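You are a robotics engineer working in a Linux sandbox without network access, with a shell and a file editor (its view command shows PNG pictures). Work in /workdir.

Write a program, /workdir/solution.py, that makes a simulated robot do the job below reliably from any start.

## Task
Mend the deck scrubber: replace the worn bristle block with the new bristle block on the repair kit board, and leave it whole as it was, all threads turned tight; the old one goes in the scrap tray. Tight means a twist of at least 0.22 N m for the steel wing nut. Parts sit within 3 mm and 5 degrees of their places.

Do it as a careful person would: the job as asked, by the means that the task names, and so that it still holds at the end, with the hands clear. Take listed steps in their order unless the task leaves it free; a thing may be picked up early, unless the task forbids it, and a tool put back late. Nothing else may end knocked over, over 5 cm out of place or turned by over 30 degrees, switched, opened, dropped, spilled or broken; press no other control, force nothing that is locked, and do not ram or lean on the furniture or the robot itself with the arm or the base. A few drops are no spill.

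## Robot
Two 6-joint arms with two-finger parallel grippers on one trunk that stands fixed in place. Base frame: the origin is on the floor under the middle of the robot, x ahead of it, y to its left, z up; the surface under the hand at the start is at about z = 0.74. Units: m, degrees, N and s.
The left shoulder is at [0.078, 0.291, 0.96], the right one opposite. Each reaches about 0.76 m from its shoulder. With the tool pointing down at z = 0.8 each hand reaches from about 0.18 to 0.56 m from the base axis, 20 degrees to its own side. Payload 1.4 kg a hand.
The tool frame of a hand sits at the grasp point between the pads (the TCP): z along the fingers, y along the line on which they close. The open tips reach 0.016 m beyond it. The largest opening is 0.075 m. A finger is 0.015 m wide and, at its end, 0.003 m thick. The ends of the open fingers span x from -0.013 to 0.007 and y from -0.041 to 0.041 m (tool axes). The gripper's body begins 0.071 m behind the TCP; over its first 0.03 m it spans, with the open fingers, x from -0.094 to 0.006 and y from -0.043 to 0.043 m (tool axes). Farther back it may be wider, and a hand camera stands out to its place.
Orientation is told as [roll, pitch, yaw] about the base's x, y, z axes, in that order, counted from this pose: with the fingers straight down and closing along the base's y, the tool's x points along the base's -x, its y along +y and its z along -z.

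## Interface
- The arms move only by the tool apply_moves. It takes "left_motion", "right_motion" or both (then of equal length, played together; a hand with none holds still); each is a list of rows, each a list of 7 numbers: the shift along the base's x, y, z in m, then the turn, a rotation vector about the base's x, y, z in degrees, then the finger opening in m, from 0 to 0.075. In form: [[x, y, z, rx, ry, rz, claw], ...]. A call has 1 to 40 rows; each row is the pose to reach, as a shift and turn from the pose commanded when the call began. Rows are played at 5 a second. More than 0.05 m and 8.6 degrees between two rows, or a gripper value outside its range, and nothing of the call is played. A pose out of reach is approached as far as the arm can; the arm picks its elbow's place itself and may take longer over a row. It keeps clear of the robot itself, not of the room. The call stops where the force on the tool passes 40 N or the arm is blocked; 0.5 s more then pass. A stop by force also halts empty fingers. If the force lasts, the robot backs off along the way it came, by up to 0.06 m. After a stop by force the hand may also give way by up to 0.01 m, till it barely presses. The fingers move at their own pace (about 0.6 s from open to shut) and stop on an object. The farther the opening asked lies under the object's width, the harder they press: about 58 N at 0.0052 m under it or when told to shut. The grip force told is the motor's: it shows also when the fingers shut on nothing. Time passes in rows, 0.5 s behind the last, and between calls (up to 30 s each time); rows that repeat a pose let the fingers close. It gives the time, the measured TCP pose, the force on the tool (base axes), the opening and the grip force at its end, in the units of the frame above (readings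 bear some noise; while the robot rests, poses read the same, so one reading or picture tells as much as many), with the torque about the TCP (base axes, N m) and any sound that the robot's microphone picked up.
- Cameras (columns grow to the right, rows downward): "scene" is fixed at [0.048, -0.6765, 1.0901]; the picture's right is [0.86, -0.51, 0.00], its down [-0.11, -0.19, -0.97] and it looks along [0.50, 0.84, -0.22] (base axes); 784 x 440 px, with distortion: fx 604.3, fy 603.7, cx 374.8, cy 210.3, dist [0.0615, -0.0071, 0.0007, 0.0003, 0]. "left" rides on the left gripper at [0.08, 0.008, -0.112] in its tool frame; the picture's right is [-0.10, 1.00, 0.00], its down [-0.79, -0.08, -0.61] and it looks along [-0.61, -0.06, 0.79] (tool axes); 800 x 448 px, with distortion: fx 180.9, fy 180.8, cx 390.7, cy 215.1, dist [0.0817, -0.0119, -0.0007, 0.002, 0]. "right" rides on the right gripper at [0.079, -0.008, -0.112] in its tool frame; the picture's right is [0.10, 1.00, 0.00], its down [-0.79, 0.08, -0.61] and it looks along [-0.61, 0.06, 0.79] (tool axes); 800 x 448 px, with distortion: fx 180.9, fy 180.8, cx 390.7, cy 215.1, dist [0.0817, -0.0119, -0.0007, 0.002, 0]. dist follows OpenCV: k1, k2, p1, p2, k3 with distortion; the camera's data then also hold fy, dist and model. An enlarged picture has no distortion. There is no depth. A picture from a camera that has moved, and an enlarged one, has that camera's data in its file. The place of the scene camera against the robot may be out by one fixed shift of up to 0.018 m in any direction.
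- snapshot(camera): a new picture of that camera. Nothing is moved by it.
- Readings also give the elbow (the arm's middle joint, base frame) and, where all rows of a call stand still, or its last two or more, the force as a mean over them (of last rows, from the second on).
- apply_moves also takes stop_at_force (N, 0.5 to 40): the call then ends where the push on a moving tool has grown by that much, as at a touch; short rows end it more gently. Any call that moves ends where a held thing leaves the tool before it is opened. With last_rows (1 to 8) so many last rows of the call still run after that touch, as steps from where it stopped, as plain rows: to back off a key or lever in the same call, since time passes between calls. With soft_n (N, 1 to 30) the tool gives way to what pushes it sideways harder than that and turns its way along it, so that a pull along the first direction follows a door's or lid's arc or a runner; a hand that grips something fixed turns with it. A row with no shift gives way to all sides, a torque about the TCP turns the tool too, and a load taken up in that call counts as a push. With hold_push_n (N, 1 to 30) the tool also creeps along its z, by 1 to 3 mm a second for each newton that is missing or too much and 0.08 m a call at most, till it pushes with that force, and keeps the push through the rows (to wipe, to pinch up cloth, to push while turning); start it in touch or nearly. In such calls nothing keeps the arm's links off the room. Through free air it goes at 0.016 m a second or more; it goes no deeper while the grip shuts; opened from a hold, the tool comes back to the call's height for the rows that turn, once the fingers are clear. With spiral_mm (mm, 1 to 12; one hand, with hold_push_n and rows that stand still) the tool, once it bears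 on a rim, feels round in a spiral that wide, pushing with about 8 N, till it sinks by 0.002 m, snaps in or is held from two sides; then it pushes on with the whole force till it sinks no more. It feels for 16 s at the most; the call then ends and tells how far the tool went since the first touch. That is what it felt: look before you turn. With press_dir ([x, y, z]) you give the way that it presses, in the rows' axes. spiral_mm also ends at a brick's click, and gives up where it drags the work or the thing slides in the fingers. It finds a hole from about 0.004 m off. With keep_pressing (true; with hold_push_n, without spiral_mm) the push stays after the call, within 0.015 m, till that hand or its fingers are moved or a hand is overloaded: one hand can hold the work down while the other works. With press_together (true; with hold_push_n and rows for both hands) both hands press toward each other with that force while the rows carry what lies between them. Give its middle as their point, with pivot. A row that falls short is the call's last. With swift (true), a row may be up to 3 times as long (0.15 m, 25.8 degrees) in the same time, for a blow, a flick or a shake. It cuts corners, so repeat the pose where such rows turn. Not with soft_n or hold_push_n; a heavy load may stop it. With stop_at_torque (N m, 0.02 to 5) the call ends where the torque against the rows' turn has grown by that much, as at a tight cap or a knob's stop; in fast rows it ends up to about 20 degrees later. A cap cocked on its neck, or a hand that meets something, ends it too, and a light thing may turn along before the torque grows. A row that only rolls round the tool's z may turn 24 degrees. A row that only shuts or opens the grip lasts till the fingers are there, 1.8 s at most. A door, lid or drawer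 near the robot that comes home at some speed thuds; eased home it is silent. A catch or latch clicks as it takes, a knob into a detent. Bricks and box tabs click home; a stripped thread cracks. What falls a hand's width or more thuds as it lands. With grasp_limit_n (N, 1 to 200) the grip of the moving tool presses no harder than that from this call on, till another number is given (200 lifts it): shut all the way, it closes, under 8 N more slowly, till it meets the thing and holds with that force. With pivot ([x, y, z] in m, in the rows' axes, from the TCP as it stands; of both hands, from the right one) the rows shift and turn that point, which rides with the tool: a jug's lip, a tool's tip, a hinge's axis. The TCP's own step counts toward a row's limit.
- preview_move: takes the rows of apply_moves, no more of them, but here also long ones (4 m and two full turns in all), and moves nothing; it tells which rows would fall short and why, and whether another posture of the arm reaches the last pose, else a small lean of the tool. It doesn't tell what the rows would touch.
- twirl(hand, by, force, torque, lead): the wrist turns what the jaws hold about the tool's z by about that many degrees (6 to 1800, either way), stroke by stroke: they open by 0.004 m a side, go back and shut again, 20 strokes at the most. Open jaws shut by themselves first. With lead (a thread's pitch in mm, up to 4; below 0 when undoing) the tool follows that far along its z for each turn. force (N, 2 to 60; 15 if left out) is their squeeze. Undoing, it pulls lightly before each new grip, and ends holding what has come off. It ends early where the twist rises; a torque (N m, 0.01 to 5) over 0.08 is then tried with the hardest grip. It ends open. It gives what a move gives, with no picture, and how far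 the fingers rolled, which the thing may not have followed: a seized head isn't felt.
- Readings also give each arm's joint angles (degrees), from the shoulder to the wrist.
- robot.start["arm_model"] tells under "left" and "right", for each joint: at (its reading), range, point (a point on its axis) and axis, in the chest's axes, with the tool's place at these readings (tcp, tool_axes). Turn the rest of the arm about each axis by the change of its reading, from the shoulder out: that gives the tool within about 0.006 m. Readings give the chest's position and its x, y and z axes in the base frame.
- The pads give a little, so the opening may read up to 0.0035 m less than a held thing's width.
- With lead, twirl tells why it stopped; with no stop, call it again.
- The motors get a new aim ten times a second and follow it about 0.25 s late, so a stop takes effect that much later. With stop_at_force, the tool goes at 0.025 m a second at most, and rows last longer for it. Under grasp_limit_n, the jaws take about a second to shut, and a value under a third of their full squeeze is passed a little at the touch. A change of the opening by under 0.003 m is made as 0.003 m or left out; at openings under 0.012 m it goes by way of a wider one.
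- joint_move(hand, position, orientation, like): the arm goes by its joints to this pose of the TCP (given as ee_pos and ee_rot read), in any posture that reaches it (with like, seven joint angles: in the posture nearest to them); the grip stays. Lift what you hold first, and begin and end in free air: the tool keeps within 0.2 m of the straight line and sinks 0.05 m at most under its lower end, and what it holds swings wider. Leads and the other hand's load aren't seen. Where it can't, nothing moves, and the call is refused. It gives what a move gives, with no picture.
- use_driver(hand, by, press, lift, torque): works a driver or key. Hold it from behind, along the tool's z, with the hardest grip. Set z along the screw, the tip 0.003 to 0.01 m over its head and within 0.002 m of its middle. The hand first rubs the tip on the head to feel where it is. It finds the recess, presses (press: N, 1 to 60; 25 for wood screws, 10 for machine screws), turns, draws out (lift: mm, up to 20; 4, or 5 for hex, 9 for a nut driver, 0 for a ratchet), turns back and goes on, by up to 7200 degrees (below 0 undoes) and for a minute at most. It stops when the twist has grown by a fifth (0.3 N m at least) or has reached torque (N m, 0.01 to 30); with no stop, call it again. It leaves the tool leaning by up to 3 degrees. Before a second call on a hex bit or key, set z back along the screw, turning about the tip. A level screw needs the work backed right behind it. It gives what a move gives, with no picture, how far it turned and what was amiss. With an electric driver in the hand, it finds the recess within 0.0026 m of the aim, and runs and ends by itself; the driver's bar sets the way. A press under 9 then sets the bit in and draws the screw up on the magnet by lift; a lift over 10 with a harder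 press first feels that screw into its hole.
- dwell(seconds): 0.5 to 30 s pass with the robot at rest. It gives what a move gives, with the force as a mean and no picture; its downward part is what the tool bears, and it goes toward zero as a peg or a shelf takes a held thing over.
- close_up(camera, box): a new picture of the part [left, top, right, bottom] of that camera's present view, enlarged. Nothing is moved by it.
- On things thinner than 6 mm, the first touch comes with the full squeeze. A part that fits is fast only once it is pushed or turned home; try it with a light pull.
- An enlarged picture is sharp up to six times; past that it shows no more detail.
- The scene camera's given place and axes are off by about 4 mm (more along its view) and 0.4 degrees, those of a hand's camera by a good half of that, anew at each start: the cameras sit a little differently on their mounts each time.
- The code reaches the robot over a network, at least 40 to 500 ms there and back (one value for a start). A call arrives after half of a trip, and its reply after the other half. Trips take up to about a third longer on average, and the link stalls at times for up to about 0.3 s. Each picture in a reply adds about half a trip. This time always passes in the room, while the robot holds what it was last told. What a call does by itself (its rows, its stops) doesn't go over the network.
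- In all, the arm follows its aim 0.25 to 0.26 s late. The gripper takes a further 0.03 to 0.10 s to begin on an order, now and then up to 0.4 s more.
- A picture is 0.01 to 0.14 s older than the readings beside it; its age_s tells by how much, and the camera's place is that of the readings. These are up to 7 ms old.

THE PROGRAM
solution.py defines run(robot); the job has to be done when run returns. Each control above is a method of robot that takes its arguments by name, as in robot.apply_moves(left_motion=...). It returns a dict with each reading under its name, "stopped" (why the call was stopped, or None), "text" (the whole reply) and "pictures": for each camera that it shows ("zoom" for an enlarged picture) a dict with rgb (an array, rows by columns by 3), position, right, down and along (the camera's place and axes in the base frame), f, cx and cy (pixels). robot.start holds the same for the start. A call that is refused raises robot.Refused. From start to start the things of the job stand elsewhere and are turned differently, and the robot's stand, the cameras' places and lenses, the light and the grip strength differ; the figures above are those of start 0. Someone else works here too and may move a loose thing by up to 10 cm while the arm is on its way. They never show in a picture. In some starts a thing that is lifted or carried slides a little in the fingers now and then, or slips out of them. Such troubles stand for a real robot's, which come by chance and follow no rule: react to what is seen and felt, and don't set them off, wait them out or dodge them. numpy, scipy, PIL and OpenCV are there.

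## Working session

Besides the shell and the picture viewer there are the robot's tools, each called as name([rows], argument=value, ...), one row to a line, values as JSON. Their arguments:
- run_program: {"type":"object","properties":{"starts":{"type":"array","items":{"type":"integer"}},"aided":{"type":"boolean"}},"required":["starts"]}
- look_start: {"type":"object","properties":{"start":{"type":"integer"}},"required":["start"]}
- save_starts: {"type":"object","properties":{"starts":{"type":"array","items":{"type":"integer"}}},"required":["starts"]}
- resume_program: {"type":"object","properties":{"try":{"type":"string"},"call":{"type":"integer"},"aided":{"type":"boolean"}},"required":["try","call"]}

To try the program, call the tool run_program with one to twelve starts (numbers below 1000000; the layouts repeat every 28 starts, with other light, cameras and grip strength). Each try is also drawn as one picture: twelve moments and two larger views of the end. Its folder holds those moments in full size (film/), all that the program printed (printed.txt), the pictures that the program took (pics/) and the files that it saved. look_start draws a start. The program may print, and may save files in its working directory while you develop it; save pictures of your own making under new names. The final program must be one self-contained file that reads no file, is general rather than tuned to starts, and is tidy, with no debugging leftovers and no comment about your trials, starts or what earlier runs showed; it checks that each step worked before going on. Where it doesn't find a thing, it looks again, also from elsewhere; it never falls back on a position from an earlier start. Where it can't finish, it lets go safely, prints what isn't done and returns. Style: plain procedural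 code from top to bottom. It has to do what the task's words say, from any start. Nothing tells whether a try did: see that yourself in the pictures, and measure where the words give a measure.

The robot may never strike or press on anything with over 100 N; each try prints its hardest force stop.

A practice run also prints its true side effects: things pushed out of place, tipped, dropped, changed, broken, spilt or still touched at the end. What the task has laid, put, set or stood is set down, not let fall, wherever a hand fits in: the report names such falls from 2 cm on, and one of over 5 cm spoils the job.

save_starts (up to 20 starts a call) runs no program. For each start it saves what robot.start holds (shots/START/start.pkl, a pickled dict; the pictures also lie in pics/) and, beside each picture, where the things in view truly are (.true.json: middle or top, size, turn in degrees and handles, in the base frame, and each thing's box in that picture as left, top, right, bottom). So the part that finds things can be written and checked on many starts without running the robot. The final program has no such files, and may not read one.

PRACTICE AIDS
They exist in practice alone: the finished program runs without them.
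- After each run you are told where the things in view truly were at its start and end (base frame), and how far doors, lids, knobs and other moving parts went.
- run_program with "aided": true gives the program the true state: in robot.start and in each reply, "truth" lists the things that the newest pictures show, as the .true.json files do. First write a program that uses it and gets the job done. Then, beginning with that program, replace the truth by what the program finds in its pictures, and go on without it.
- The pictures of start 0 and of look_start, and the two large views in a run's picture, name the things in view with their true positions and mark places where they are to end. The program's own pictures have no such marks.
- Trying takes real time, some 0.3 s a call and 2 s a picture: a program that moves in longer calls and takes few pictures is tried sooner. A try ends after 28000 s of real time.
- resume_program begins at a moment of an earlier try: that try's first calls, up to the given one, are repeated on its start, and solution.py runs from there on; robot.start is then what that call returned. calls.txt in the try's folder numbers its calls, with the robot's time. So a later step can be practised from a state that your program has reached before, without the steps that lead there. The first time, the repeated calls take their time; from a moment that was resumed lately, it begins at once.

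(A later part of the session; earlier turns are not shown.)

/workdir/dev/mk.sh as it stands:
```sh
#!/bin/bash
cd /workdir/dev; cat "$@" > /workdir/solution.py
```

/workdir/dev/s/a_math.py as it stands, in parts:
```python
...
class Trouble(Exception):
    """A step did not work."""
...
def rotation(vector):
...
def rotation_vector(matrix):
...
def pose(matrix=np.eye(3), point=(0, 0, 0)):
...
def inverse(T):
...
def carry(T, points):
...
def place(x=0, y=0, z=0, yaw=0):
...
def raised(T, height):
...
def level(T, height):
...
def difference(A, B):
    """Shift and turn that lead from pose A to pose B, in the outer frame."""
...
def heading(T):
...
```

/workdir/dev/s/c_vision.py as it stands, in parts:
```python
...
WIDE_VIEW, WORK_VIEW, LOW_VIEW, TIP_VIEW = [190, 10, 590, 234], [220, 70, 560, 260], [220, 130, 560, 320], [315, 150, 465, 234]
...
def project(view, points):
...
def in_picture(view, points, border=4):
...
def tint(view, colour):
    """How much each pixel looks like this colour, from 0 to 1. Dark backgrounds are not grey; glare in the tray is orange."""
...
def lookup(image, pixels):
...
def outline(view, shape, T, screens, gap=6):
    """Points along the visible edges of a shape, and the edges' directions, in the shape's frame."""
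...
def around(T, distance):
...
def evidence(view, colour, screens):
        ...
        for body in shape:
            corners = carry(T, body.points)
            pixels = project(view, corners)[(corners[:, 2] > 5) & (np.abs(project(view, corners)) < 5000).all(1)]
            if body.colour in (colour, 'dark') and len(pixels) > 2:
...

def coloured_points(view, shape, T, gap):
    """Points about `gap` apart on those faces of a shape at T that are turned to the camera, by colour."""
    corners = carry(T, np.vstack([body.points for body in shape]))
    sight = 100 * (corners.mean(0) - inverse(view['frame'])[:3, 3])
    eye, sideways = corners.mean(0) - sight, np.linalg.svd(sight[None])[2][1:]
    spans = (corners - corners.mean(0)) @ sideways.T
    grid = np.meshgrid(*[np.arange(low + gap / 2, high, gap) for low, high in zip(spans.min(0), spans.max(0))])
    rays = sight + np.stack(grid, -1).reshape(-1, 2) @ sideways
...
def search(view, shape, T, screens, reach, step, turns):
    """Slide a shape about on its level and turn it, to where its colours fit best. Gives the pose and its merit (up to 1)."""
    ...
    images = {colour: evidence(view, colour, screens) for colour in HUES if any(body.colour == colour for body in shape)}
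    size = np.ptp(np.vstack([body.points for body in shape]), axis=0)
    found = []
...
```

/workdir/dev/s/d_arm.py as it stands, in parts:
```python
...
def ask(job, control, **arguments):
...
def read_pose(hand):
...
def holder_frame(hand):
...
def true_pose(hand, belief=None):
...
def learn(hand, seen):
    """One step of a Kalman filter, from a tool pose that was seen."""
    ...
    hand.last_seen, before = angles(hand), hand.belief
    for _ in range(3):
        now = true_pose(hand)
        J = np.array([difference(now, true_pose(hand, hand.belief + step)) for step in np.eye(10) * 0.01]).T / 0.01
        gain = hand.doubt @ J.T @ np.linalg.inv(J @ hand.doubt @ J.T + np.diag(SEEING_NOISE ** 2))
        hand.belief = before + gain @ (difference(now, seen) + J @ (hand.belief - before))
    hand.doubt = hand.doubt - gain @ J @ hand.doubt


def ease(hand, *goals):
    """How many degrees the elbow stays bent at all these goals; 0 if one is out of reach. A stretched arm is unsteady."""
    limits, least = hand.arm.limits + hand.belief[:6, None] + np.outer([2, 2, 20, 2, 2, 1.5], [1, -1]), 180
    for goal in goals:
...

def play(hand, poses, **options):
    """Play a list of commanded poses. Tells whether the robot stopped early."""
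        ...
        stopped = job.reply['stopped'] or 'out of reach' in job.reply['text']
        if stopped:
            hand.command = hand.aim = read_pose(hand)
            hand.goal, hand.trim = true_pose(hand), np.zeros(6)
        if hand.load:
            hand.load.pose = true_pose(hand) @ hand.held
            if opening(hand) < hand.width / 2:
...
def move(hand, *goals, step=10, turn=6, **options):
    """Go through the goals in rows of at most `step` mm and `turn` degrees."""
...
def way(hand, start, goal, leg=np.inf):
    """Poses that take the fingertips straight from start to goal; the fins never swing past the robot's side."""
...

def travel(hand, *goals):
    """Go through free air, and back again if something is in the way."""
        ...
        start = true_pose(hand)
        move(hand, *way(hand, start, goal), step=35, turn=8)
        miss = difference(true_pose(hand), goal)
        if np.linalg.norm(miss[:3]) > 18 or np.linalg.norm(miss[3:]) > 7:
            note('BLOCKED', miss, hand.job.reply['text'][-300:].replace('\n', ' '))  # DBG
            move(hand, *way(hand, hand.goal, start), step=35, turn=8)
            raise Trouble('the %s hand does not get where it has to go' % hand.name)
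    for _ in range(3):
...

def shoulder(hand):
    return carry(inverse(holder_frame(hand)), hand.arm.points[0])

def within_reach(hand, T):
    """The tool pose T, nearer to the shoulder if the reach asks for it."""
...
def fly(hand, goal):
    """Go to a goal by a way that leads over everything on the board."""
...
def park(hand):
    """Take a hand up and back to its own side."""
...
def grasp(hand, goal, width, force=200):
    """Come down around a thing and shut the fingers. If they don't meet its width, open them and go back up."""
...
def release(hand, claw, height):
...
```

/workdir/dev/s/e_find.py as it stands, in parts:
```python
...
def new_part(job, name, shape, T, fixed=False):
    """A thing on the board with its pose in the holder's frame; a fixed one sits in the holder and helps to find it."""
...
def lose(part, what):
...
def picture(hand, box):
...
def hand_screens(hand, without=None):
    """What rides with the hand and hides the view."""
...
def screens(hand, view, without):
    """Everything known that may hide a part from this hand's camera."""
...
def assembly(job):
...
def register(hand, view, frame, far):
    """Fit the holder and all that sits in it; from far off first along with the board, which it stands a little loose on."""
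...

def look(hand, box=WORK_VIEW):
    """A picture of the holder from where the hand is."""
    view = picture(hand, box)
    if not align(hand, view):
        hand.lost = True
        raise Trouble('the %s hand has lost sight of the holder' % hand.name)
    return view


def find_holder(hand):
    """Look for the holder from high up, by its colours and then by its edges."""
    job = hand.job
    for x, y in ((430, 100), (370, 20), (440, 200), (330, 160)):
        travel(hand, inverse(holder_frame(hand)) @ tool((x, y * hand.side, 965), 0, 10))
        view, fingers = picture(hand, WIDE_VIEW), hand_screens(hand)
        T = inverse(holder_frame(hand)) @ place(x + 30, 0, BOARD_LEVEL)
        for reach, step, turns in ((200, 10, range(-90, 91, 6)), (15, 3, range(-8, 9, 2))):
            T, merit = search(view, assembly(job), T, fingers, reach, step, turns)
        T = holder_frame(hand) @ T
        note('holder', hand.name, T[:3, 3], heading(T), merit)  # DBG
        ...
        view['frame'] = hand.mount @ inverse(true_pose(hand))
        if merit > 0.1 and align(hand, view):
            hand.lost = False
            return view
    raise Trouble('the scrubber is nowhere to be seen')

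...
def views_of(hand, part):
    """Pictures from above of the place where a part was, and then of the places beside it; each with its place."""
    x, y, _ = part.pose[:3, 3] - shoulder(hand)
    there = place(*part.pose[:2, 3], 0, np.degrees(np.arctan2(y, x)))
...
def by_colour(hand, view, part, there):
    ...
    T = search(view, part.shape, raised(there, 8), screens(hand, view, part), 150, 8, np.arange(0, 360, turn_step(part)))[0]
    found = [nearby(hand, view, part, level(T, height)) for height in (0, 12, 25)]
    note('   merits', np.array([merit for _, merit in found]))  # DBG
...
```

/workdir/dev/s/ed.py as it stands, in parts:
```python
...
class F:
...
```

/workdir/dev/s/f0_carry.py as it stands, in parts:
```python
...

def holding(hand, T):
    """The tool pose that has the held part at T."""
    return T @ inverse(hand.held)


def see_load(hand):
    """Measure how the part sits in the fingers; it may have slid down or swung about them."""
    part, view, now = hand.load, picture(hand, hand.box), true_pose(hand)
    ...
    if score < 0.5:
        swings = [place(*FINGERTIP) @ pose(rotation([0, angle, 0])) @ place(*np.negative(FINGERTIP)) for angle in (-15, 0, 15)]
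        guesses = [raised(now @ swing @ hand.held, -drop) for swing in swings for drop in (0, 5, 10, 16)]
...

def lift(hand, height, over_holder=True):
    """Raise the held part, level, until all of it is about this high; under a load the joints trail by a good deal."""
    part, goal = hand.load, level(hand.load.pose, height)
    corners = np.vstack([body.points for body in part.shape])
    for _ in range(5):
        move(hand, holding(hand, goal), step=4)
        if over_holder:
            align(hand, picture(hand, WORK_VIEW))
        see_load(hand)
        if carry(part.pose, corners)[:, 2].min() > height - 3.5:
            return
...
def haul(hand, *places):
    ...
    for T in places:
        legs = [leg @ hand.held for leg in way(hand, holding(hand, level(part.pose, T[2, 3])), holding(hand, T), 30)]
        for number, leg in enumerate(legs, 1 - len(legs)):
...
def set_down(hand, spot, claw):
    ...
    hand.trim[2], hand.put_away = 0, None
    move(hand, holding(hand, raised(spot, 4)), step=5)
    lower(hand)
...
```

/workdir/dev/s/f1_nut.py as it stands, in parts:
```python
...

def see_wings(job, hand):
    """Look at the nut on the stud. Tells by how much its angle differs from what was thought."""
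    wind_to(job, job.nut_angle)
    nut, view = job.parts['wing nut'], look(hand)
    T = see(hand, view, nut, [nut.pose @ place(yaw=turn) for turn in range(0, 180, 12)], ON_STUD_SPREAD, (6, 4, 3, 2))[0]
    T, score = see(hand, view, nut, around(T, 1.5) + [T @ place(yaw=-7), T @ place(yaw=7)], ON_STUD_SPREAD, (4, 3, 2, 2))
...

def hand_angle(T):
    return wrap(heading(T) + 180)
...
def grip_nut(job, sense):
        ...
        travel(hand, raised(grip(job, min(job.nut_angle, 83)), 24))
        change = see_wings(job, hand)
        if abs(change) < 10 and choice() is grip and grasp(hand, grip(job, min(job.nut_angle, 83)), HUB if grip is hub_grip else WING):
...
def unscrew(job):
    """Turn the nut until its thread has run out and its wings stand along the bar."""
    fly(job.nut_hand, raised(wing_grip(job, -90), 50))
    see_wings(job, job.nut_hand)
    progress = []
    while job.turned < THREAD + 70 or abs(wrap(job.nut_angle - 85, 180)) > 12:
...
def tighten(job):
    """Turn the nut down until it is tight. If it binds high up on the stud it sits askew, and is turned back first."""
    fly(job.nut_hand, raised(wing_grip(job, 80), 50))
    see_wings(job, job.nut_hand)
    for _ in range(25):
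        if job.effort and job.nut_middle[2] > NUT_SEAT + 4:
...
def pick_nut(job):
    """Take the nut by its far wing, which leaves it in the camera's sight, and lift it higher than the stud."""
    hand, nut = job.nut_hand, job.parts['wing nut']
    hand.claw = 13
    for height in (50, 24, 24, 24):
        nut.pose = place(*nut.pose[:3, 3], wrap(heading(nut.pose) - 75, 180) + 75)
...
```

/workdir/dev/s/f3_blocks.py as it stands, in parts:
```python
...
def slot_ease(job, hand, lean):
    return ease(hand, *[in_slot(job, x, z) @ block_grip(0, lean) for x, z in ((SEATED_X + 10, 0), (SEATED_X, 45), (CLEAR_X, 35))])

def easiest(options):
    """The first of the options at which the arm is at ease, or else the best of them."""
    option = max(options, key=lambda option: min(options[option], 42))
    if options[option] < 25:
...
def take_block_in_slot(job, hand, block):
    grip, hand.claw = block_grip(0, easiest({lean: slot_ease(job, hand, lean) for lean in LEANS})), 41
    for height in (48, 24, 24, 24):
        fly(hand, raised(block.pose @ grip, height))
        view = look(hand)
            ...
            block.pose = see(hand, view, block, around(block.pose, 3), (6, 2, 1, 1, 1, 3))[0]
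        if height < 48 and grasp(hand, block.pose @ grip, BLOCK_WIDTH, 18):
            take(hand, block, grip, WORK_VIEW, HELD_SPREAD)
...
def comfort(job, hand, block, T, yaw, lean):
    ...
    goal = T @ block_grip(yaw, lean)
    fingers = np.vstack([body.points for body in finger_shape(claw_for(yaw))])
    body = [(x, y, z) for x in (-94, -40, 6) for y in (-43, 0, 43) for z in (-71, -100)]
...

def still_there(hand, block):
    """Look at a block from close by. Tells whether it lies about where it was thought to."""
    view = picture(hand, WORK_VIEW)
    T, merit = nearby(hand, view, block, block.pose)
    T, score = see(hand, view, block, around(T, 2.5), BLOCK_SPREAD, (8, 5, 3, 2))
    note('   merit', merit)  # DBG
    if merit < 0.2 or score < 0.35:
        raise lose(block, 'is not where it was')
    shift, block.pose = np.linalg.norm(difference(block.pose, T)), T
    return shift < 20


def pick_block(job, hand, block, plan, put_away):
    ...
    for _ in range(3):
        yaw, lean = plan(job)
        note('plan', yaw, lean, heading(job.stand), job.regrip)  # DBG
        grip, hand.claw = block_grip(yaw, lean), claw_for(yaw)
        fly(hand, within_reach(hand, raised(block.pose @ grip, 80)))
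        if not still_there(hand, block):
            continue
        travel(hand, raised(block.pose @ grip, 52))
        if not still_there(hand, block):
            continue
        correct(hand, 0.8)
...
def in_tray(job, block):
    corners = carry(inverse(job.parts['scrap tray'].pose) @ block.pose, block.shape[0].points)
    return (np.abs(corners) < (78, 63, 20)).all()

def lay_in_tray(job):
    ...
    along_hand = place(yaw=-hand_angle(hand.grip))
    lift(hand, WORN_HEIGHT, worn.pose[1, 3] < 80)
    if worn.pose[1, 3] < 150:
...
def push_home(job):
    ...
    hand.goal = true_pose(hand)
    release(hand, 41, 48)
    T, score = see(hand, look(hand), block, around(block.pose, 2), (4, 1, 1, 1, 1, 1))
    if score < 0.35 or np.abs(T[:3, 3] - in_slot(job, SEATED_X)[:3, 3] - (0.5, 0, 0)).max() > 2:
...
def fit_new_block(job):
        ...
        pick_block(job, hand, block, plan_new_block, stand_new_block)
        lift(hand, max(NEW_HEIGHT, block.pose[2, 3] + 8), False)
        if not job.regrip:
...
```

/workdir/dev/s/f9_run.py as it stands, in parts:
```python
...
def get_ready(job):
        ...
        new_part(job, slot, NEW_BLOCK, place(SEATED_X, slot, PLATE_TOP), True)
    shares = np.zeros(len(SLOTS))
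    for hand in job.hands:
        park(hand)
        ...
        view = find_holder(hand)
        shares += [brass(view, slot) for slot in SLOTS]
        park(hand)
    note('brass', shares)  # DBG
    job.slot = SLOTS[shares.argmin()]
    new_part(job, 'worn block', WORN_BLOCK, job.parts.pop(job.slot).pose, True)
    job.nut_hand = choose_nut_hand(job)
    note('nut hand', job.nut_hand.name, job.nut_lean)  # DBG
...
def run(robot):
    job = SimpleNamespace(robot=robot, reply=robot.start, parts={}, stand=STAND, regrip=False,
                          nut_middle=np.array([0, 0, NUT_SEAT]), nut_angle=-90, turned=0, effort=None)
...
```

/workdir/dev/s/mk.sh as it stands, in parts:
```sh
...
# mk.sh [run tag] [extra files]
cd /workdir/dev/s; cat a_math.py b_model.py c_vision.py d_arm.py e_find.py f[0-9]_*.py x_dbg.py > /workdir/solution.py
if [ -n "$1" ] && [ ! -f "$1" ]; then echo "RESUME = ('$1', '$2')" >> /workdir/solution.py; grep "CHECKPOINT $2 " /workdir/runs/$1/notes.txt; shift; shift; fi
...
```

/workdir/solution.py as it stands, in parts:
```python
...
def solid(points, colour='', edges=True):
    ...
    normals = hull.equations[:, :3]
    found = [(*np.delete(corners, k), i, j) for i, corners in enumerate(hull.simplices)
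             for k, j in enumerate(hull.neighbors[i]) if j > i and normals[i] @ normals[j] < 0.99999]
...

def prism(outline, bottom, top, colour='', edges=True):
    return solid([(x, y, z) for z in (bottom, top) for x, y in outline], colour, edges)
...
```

```bash
cd /workdir/dev/s; cp -r /workdir/dev/s /workdir/dev/s_038; cat > /tmp/e1.py <<'E'
exec(open('/workdir/dev/s/ed.py').read())
with F('e_find.py') as f:
    f.d('align', '''
def frame_guesses(hand, view):
    yield from around(view['frame'], 5) + around(view['frame'], 11)[1:]
    yield view['frame'] @ search(view, assembly(hand.job), place(), hand_screens(hand), 40, 4, range(-6, 7, 3))[0]


def align(hand, view):
    """Bring the view and the hand's belief into line with the holder, if enough of it is in sight. Tells whether all is well."""
    if len(outline(view, assembly(hand.job), view['frame'], hand_screens(hand))[0]) < 240:
        note('look skipped', len(outline(view, assembly(hand.job), view['frame'], hand_screens(hand))[0])); record(hand, view)  # DBG
        return True
    fits = [register(hand, view, view['frame'], False)]
    for guess in frame_guesses(hand, view):
        fits.append(register(hand, view, guess, True))
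        frame, score, count = max(fits, key=lambda found: found[1] * (found[2] > 180))
        if len(fits) >= 3 and score > 0.47:
            break
    note('look', hand.name, difference(true_pose(hand), inverse(frame) @ hand.mount), np.array([f[1] for f in fits]), count)  # DBG
    view['score'] = score  # DBG
    if score > 0.4 and count > 180:
        view['frame'] = frame
        learn(hand, inverse(frame) @ hand.mount)
    record(hand, view)  # DBG
    return view['frame'] is frame
''')
    f.d('look', '''
def look(hand, box=WORK_VIEW):
    """A picture of the holder from where the hand is; a second one if the arm was not yet at rest."""
    for _ in range(2):
        view = picture(hand, box)
        if align(hand, view):
            return view
        wait(hand)
    hand.lost = True
    raise Trouble('the %s hand has lost sight of the holder' % hand.name)


def worn_slot(view):
    """The slot that shows no bright new bristles, if just one of them does."""
    points = [[(x, slot + y, 52) for x in range(25, 66, 10) for y in (-8, 0, 8)] for slot in SLOTS]
    brass = lookup(tint(view, 'gold'), project(view, carry(view['frame'], points))).mean(1)
    note('brass', brass)  # DBG
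    return SLOTS[brass.argmin()] if brass.min() < 0.2 and np.sort(brass)[1] > 0.4 else None
''')
    f.d('brass', '')
    f.rep("for x, y in ((430, 100), (370, 20), (440, 200), (330, 160)):", "for x, y in ((425, 30), (440, 110), (380, 0), (440, 200), (330, 160)):")
    f.rep("""        if merit > 0.1 and align(hand, view):
            hand.lost = False
            return view
""", """        whole = in_picture(view, carry(view['frame'], [(x, y, BAR_SEAT) for x in (0, 70) for y in (-PIN_Y, PIN_Y)])).all()
        if merit > 0.1 and whole and align(hand, view) and (job.slot or worn_slot(view)):
            hand.lost = False
            return view
""")
    f.d('nearby', '''
def nearby(hand, view, part, T, flips=(0,)):
    """Where a part's colours fit best close to T, and the merit of that."""
    hiding, turns = screens(hand, view, part), np.arange(-4, 5) * 0.3 * turn_step(part)
    return max((search(view, part.shape, T @ place(yaw=flip), hiding, 22, 2, turns) for flip in flips), key=lambda found: found[1])
''')
    f.rep("nearby(hand, view, part, level(T, height)) for", "nearby(hand, view, part, level(T, height), (0, 180)) for")
with F('d_arm.py') as f:
    f.rep('''def play(hand, poses''', '''def wait(hand):
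    hand.job.reply = ask(hand.job, 'dwell', seconds=1)


def start_afresh(hand):
    """Count further moves from where the hand has come to rest."""
    hand.command = hand.aim = read_pose(hand)
    hand.goal, hand.trim = true_pose(hand), np.zeros(6)


def play(hand, poses''')
    f.rep('''        if stopped:
            hand.command = hand.aim = read_pose(hand)
            hand.goal, hand.trim = true_pose(hand), np.zeros(6)
''', '''        if stopped:
            if not job.reply['stopped']:
                wait(hand)
            start_afresh(hand)
''')
    f.rep('''        move(hand, *way(hand, start, goal), step=35, turn=8)
        miss''', '''        move(hand, *easy_way(hand, start, goal), step=35, turn=8)
        miss''')
    f.rep('''            move(hand, *way(hand, hand.goal, start), step=35, turn=8)
''', '''            move(hand, *easy_way(hand, hand.goal, start), step=35, turn=8)
            start_afresh(hand)
''')
    f.d('shoulder', ''); f.d('within_reach', '')
    f.rep('''def travel(hand''', '''def from_shoulder(hand, T):
    return (T[:3, 3] - carry(inverse(holder_frame(hand)), hand.arm.points[0]))[:2]


def within_reach(hand, T, bend=33, most=130):
    """The tool pose T, up to `most` nearer to the shoulder if the elbow would else be bent too little."""
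    out = from_shoulder(hand, T)
    nearer = (place(*-out * distance / np.linalg.norm(out)) @ T for distance in range(0, most, 6))
    return next((near for near in nearer if ease(hand, near) > bend), T)


def easy_way(hand, start, goal):
    return [within_reach(hand, T, 27, 45) for T in way(hand, start, goal)[:-1]] + [goal]


def travel(hand''')
with F('e_find.py') as f:
    f.rep("x, y, _ = part.pose[:3, 3] - shoulder(hand)", "x, y = from_shoulder(hand, part.pose)")
with F('f0_carry.py') as f:
    f.d('holding', '''
def holding(hand, T):
    """The tool pose that has the held part at T. A part that has swung far in the fingers stays aslant, above T."""
    swing = rotation_vector((hand.grip @ hand.held)[:3, :3])
    slant = pose(rotation(swing * max(0, 1 - 12 / (np.linalg.norm(swing) + 1e-9))))
    return raised(T @ slant, -carry(slant, corners(hand.load.shape))[:, 2].min()) @ inverse(hand.held)
''')
    f.rep("for angle in (-15, 0, 15)]", "for angle in range(-30, 31, 15)]")
    f.rep("def lift(hand, height, over_holder=True):", "def lift(hand, height):")
    f.rep("""    corners = np.vstack([body.points for body in part.shape])
""", "")
    f.rep("""        if over_holder:
            align(hand, picture(hand, WORK_VIEW))
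""", """        align(hand, picture(hand, WORK_VIEW))
""")
    f.rep("carry(part.pose, corners)[:, 2]", "carry(part.pose, corners(part.shape))[:, 2]")
    f.rep("legs = [leg @ hand.held for leg in way(hand, holding(hand, level(part.pose, T[2, 3])), holding(hand, T), 30)]",
          "legs = [leg @ inverse(hand.grip) for leg in way(hand, level(part.pose, T[2, 3]) @ hand.grip, T @ hand.grip, 30)]")
    f.rep("raised(spot, 4)), step=5)", "raised(spot, 8)), step=5)")
with F('a_math.py') as f:
    f.rep('''def prism(''', '''def corners(shape):
    return np.vstack([body.points for body in shape])


def prism(''')
    f.rep("found = [(*np.delete(corners, k), i, j) for i, corners in enumerate(hull.simplices)", "found = [(*np.delete(facet, k), i, j) for i, facet in enumerate(hull.simplices)")
with F('c_vision.py') as f:
    f.rep("""            corners = carry(T, body.points)
            pixels = project(view, corners)[(corners[:, 2] > 5) & (np.abs(project(view, corners)) < 5000).all(1)]""",
"""            points = carry(T, body.points)
            pixels = project(view, points)[(points[:, 2] > 5) & (np.abs(project(view, points)) < 5000).all(1)]""")
    f.rep("""    corners = carry(T, np.vstack([body.points for body in shape]))
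    sight = 100 * (corners.mean(0) - inverse(view['frame'])[:3, 3])
    eye, sideways = corners.mean(0) - sight, np.linalg.svd(sight[None])[2][1:]
    spans = (corners - corners.mean(0)) @ sideways.T
""", """    points = carry(T, corners(shape))
    sight = 100 * (points.mean(0) - inverse(view['frame'])[:3, 3])
    eye, sideways = points.mean(0) - sight, np.linalg.svd(sight[None])[2][1:]
    spans = (points - points.mean(0)) @ sideways.T
""")
    f.rep("np.ptp(np.vstack([body.points for body in shape]), axis=0)", "np.ptp(corners(shape), axis=0)")
with F('f3_blocks.py') as f:
    f.rep("fingers = np.vstack([body.points for body in finger_shape(claw_for(yaw))])", "fingers = corners(finger_shape(claw_for(yaw)))")
    f.rep("""    corners = carry(inverse(job.parts['scrap tray'].pose) @ block.pose, block.shape[0].points)
    return (np.abs(corners) < (78, 63, 20)).all()""", """    flange = carry(inverse(job.parts['scrap tray'].pose) @ block.pose, block.shape[0].points)
    return (np.abs(flange) < (78, 63, 20)).all()""")
    f.rep("lift(hand, WORN_HEIGHT, worn.pose[1, 3] < 80)", "lift(hand, WORN_HEIGHT)")
    f.rep("block.pose[2, 3] + 8), False)", "block.pose[2, 3] + 8))")
    f.rep("((SEATED_X + 10, 0), (SEATED_X, 45), (CLEAR_X, 35))", "((SEATED_X + 10, 0), (SEATED_X, 24), (SEATED_X - 15, 48), (CLEAR_X, 35))")
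    f.rep("min(options[option], 42)", "min(options[option], 46)")
    f.rep("""    for height in (48, 24, 24, 24):
        fly(hand, raised(block.pose @ grip, height))""", """    for back, height in [(15, 48)] + [(0, 24)] * 3:
        fly(hand, place(-back, 0, height) @ block.pose @ grip)""")
    f.rep("        if height < 48 and grasp(hand, block.pose @ grip, BLOCK_WIDTH, 18):", "        if not back and grasp(hand, block.pose @ grip, BLOCK_WIDTH, 18):")
    f.rep("""    release(hand, 41, 48)
""", """    release(hand, 41, 24)
    move(hand, place(-15, 0, 24) @ hand.goal)
""")
    f.rep("""    view = picture(hand, WORK_VIEW)
    T, merit = nearby""", """    view = picture(hand, WORK_VIEW)
    T, merit = nearby""")
    f.rep("""    if merit < 0.2 or score < 0.35:
        raise lose(block, 'is not where it was')
    shift, block.pose = np.linalg.norm(difference(block.pose, T)), T
    return shift < 20
""", """    if merit < 0.2 or score < 0.35 or np.linalg.norm(difference(block.pose, T)) > 20:
        raise lose(block, 'is not where it was')
    block.pose = T
""")
    f.rep('''def still_there(hand, block):
    """Look at a block from close by. Tells whether it lies about where it was thought to."""''', '''def see_block(hand, block):
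    """Look from close by whether a block still lies where it was."""''')
    f.rep("""    for _ in range(3):
        yaw, lean = plan(job)
        note('plan', yaw, lean, heading(job.stand), job.regrip)  # DBG
        grip, hand.claw = block_grip(yaw, lean), claw_for(yaw)
        fly(hand, within_reach(hand, raised(block.pose @ grip, 80)))
        if not still_there(hand, block):
            continue
        travel(hand, raised(block.pose @ grip, 52))
        if not still_there(hand, block):
            continue
""", """    yaw, lean = plan(job)
    note('plan', yaw, lean, heading(job.stand), job.regrip)  # DBG
    grip, hand.claw = block_grip(yaw, lean), claw_for(yaw)
    for _ in range(3):
        fly(hand, within_reach(hand, raised(block.pose @ grip, 80)))
        see_block(hand, block)
        travel(hand, raised(block.pose @ grip, 52))
        see_block(hand, block)
""")
with F('f1_nut.py') as f:
    f.rep("""    fly(job.nut_hand, raised(wing_grip(job, -90), 50))
    see_wings(job, job.nut_hand)
""", """    go_to_nut(job)
""")
    f.rep("""    fly(job.nut_hand, raised(wing_grip(job, 80), 50))
    see_wings(job, job.nut_hand)
""", """    go_to_nut(job)
""")
    f.rep('''def hand_angle(T):''', '''def go_to_nut(job):
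    fly(job.nut_hand, within_reach(job.nut_hand, raised(wing_grip(job, -90), 50)))
    see_wings(job)


def hand_angle(T):''')
    f.rep("def see_wings(job, hand):", "def see_wings(job):")
    f.rep("""    nut, view = job.parts['wing nut'], look(hand)
""", """    hand, nut = job.nut_hand, job.parts['wing nut']
    view = look(hand)
""")
    f.rep("change = see_wings(job, hand)", "change = see_wings(job)")
with F('f9_run.py') as f:
    f.rep("""    shares = np.zeros(len(SLOTS))
""", "")
    f.rep("""        shares += [brass(view, slot) for slot in SLOTS]
        park(hand)
    note('brass', shares)  # DBG
    job.slot = SLOTS[shares.argmin()]
    new_part(job, 'worn block', WORN_BLOCK, job.parts.pop(job.slot).pose, True)
""", """        if not job.slot:
            job.slot = worn_slot(view)
            new_part(job, 'worn block', WORN_BLOCK, job.parts.pop(job.slot).pose, True)
        park(hand)
""")
    f.rep("parts={}, stand=STAND", "parts={}, slot=None, stand=STAND")
E
python3 /tmp/e1.py && ./mk.sh && python3 undef.py /workdir/solution.py; cat t15.py; cat t14.py
```

```text
exec(open('/workdir/dev/s/t14.py').read())
note=lambda *a:None
ims=[]
for d in sorted(glob.glob('/workdir/runs/037_*')):
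    if not os.path.exists(d+'/log.pkl') if (os:=__import__('os')) else 0: continue
    log=pickle.load(open(d+'/log.pkl','rb')); out=[d[-11:]]
    for hn in ('left','right'):
        e=[e for e in log if e['hand']==hn][0]; job,hand=fake(e); v=view_of(e)
        T=place(40,-30,0,25)
        for reach, step, turns in ((200, 10, range(-90, 91, 6)), (15, 3, range(-8, 9, 2))):
            T, merit = search(v, assembly(job), T, hand_screens(hand), reach, step, turns)
        out.append('H %s %.2f'%(untwist(T)[[0,1,5]].round(),merit))
    for e in [e for e in log if e['tag']=='tray'][:1]:
        job,hand=fake(e); v=view_of(e); T=place(20,220); tray=job.parts['scrap tray']
        for reach, step, turns in ((150, 10, range(-90, 90, 15)), (12, 2, range(-12, 13, 3))):
            T, merit = search(v, TRAY, T, screens(hand, v, tray), reach, step, turns)
        out.append('T %s %.2f'%(untwist(T)[[0,1,5]].round(),merit))
    es=[e for e in log if e['tag']=='new block']
    for e in es[:1]:
        job,hand=fake(e); v=view_of(e); part=job.parts['new block']; ref=part.pose; part.pose=place(20,-220); part.lost=True
        ms=[]; note=lambda *a: ms.append(a[1]) if 'merits' in a[0] else None
        guesses=[part.pose,*[place(x,-28,PLATE_TOP) for x in range(MOUTH_X,38,6)],*by_colour(hand,v,part,place(20,-220))]
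        T,score=see(hand,v,part,guesses,(4,4,0.5,1,1,4),(8,5,3,2))
        out.append('N %s %.2f %s'%(difference(ref,T)[[0,1,2,5]].round(),score,ms[0]))
    for e in es[1:3]:
        job,hand=fake(e); v=view_of(e); part=job.parts['new block']
        if e['load']: continue
        T,merit=nearby(hand,v,part,place(8,-5)@part.pose@place(yaw=5))
        out.append('n %s %.2f'%(difference(part.pose,T)[[0,1,5]].round(),merit))
    print(*out,flush=True)
exec(open('/workdir/dev/s/pre.py').read())
def fake(e):
    job=SimpleNamespace(parts={},reply={e['hand']+'_gripper_width':e['w']/1000,'time':0})
    for k,(T,fx) in e['parts'].items(): new_part(job,k,shape_of(k),T,fx)
    hand=SimpleNamespace(job=job,name=e['hand'],mount=e['mount'],load=None)
    return job,hand
record=lambda *a:None
note=print
def tryfind(e,name,means,start,there,seats=()):
    job,hand=fake(e); part=job.parts.get(name) or new_part(job,name,shape_of(name),start); part.pose=start; part.lost=True
    v=view_of(e); t0=time.time()
    guesses=[part.pose,*seats,*means(hand,v,part,there)]
    T,score=see(hand,v,part,guesses,(4,4,0.5,1,1,4),(8,5,3,2))
    print(name,len(guesses),round(time.time()-t0,1))
    e=dict(e,parts=dict(e['parts'],**{name:(T,False)}))
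    return label(draw(v,scene_of(e)),'%s %.2f'%(untwist(T).round(),score))
if __name__=='__main__' and 't14' in sys.argv[0]:
    log=load('037_start17'); ims=[]
    for i in (88,90,92,98):
        ims.append(tryfind(log[i],'clamp bar',by_colour,place(-55,-5,0,12),place(-55,-5,0,0),[swung(0,0)]))
    sheet(ims,2)Traceback (most recent call last):
  File "/tmp/e1.py", line 131, in <module>
        f.rep('''def prism(''', '''def corners(shape):
        ~~~~~^^^^^^^^^^^^^^^^^^^^^^^^^^^^^^^^^^^^^^^^^
        return np.vstack([body.points for body in shape])
        ^^^^^^^^^^^^^^^^^^^^^^^^^^^^^^^^^^^^^^^^^^^^^^^^^
    
    
    
    
    def prism(''')
    ^^^^^^^^^^^^^^
  File "<string>", line 10, in rep
  File "<string>", line 3, in rep
AssertionError: (0, 'def prism(')
```

```bash
cd /workdir/dev/s; cp ../s_038/*.py .; sed -i "s/with F('a_math.py') as f:/with F('b_model.py') as f:/" /tmp/e1.py; python3 /tmp/e1.py && ./mk.sh && python3 undef.py /workdir/solution.py; grep -n "still_there\|shoulder" /workdir/solution.py
```

```text
undefined {}
unused ['scene_shot', 'tru']
twice []
570:def from_shoulder(hand, T):
575:    """The tool pose T, up to `most` nearer to the shoulder if the elbow would else be bent too little."""
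576:    out = from_shoulder(hand, T)
841:    x, y = from_shoulder(hand, part.pose)
```

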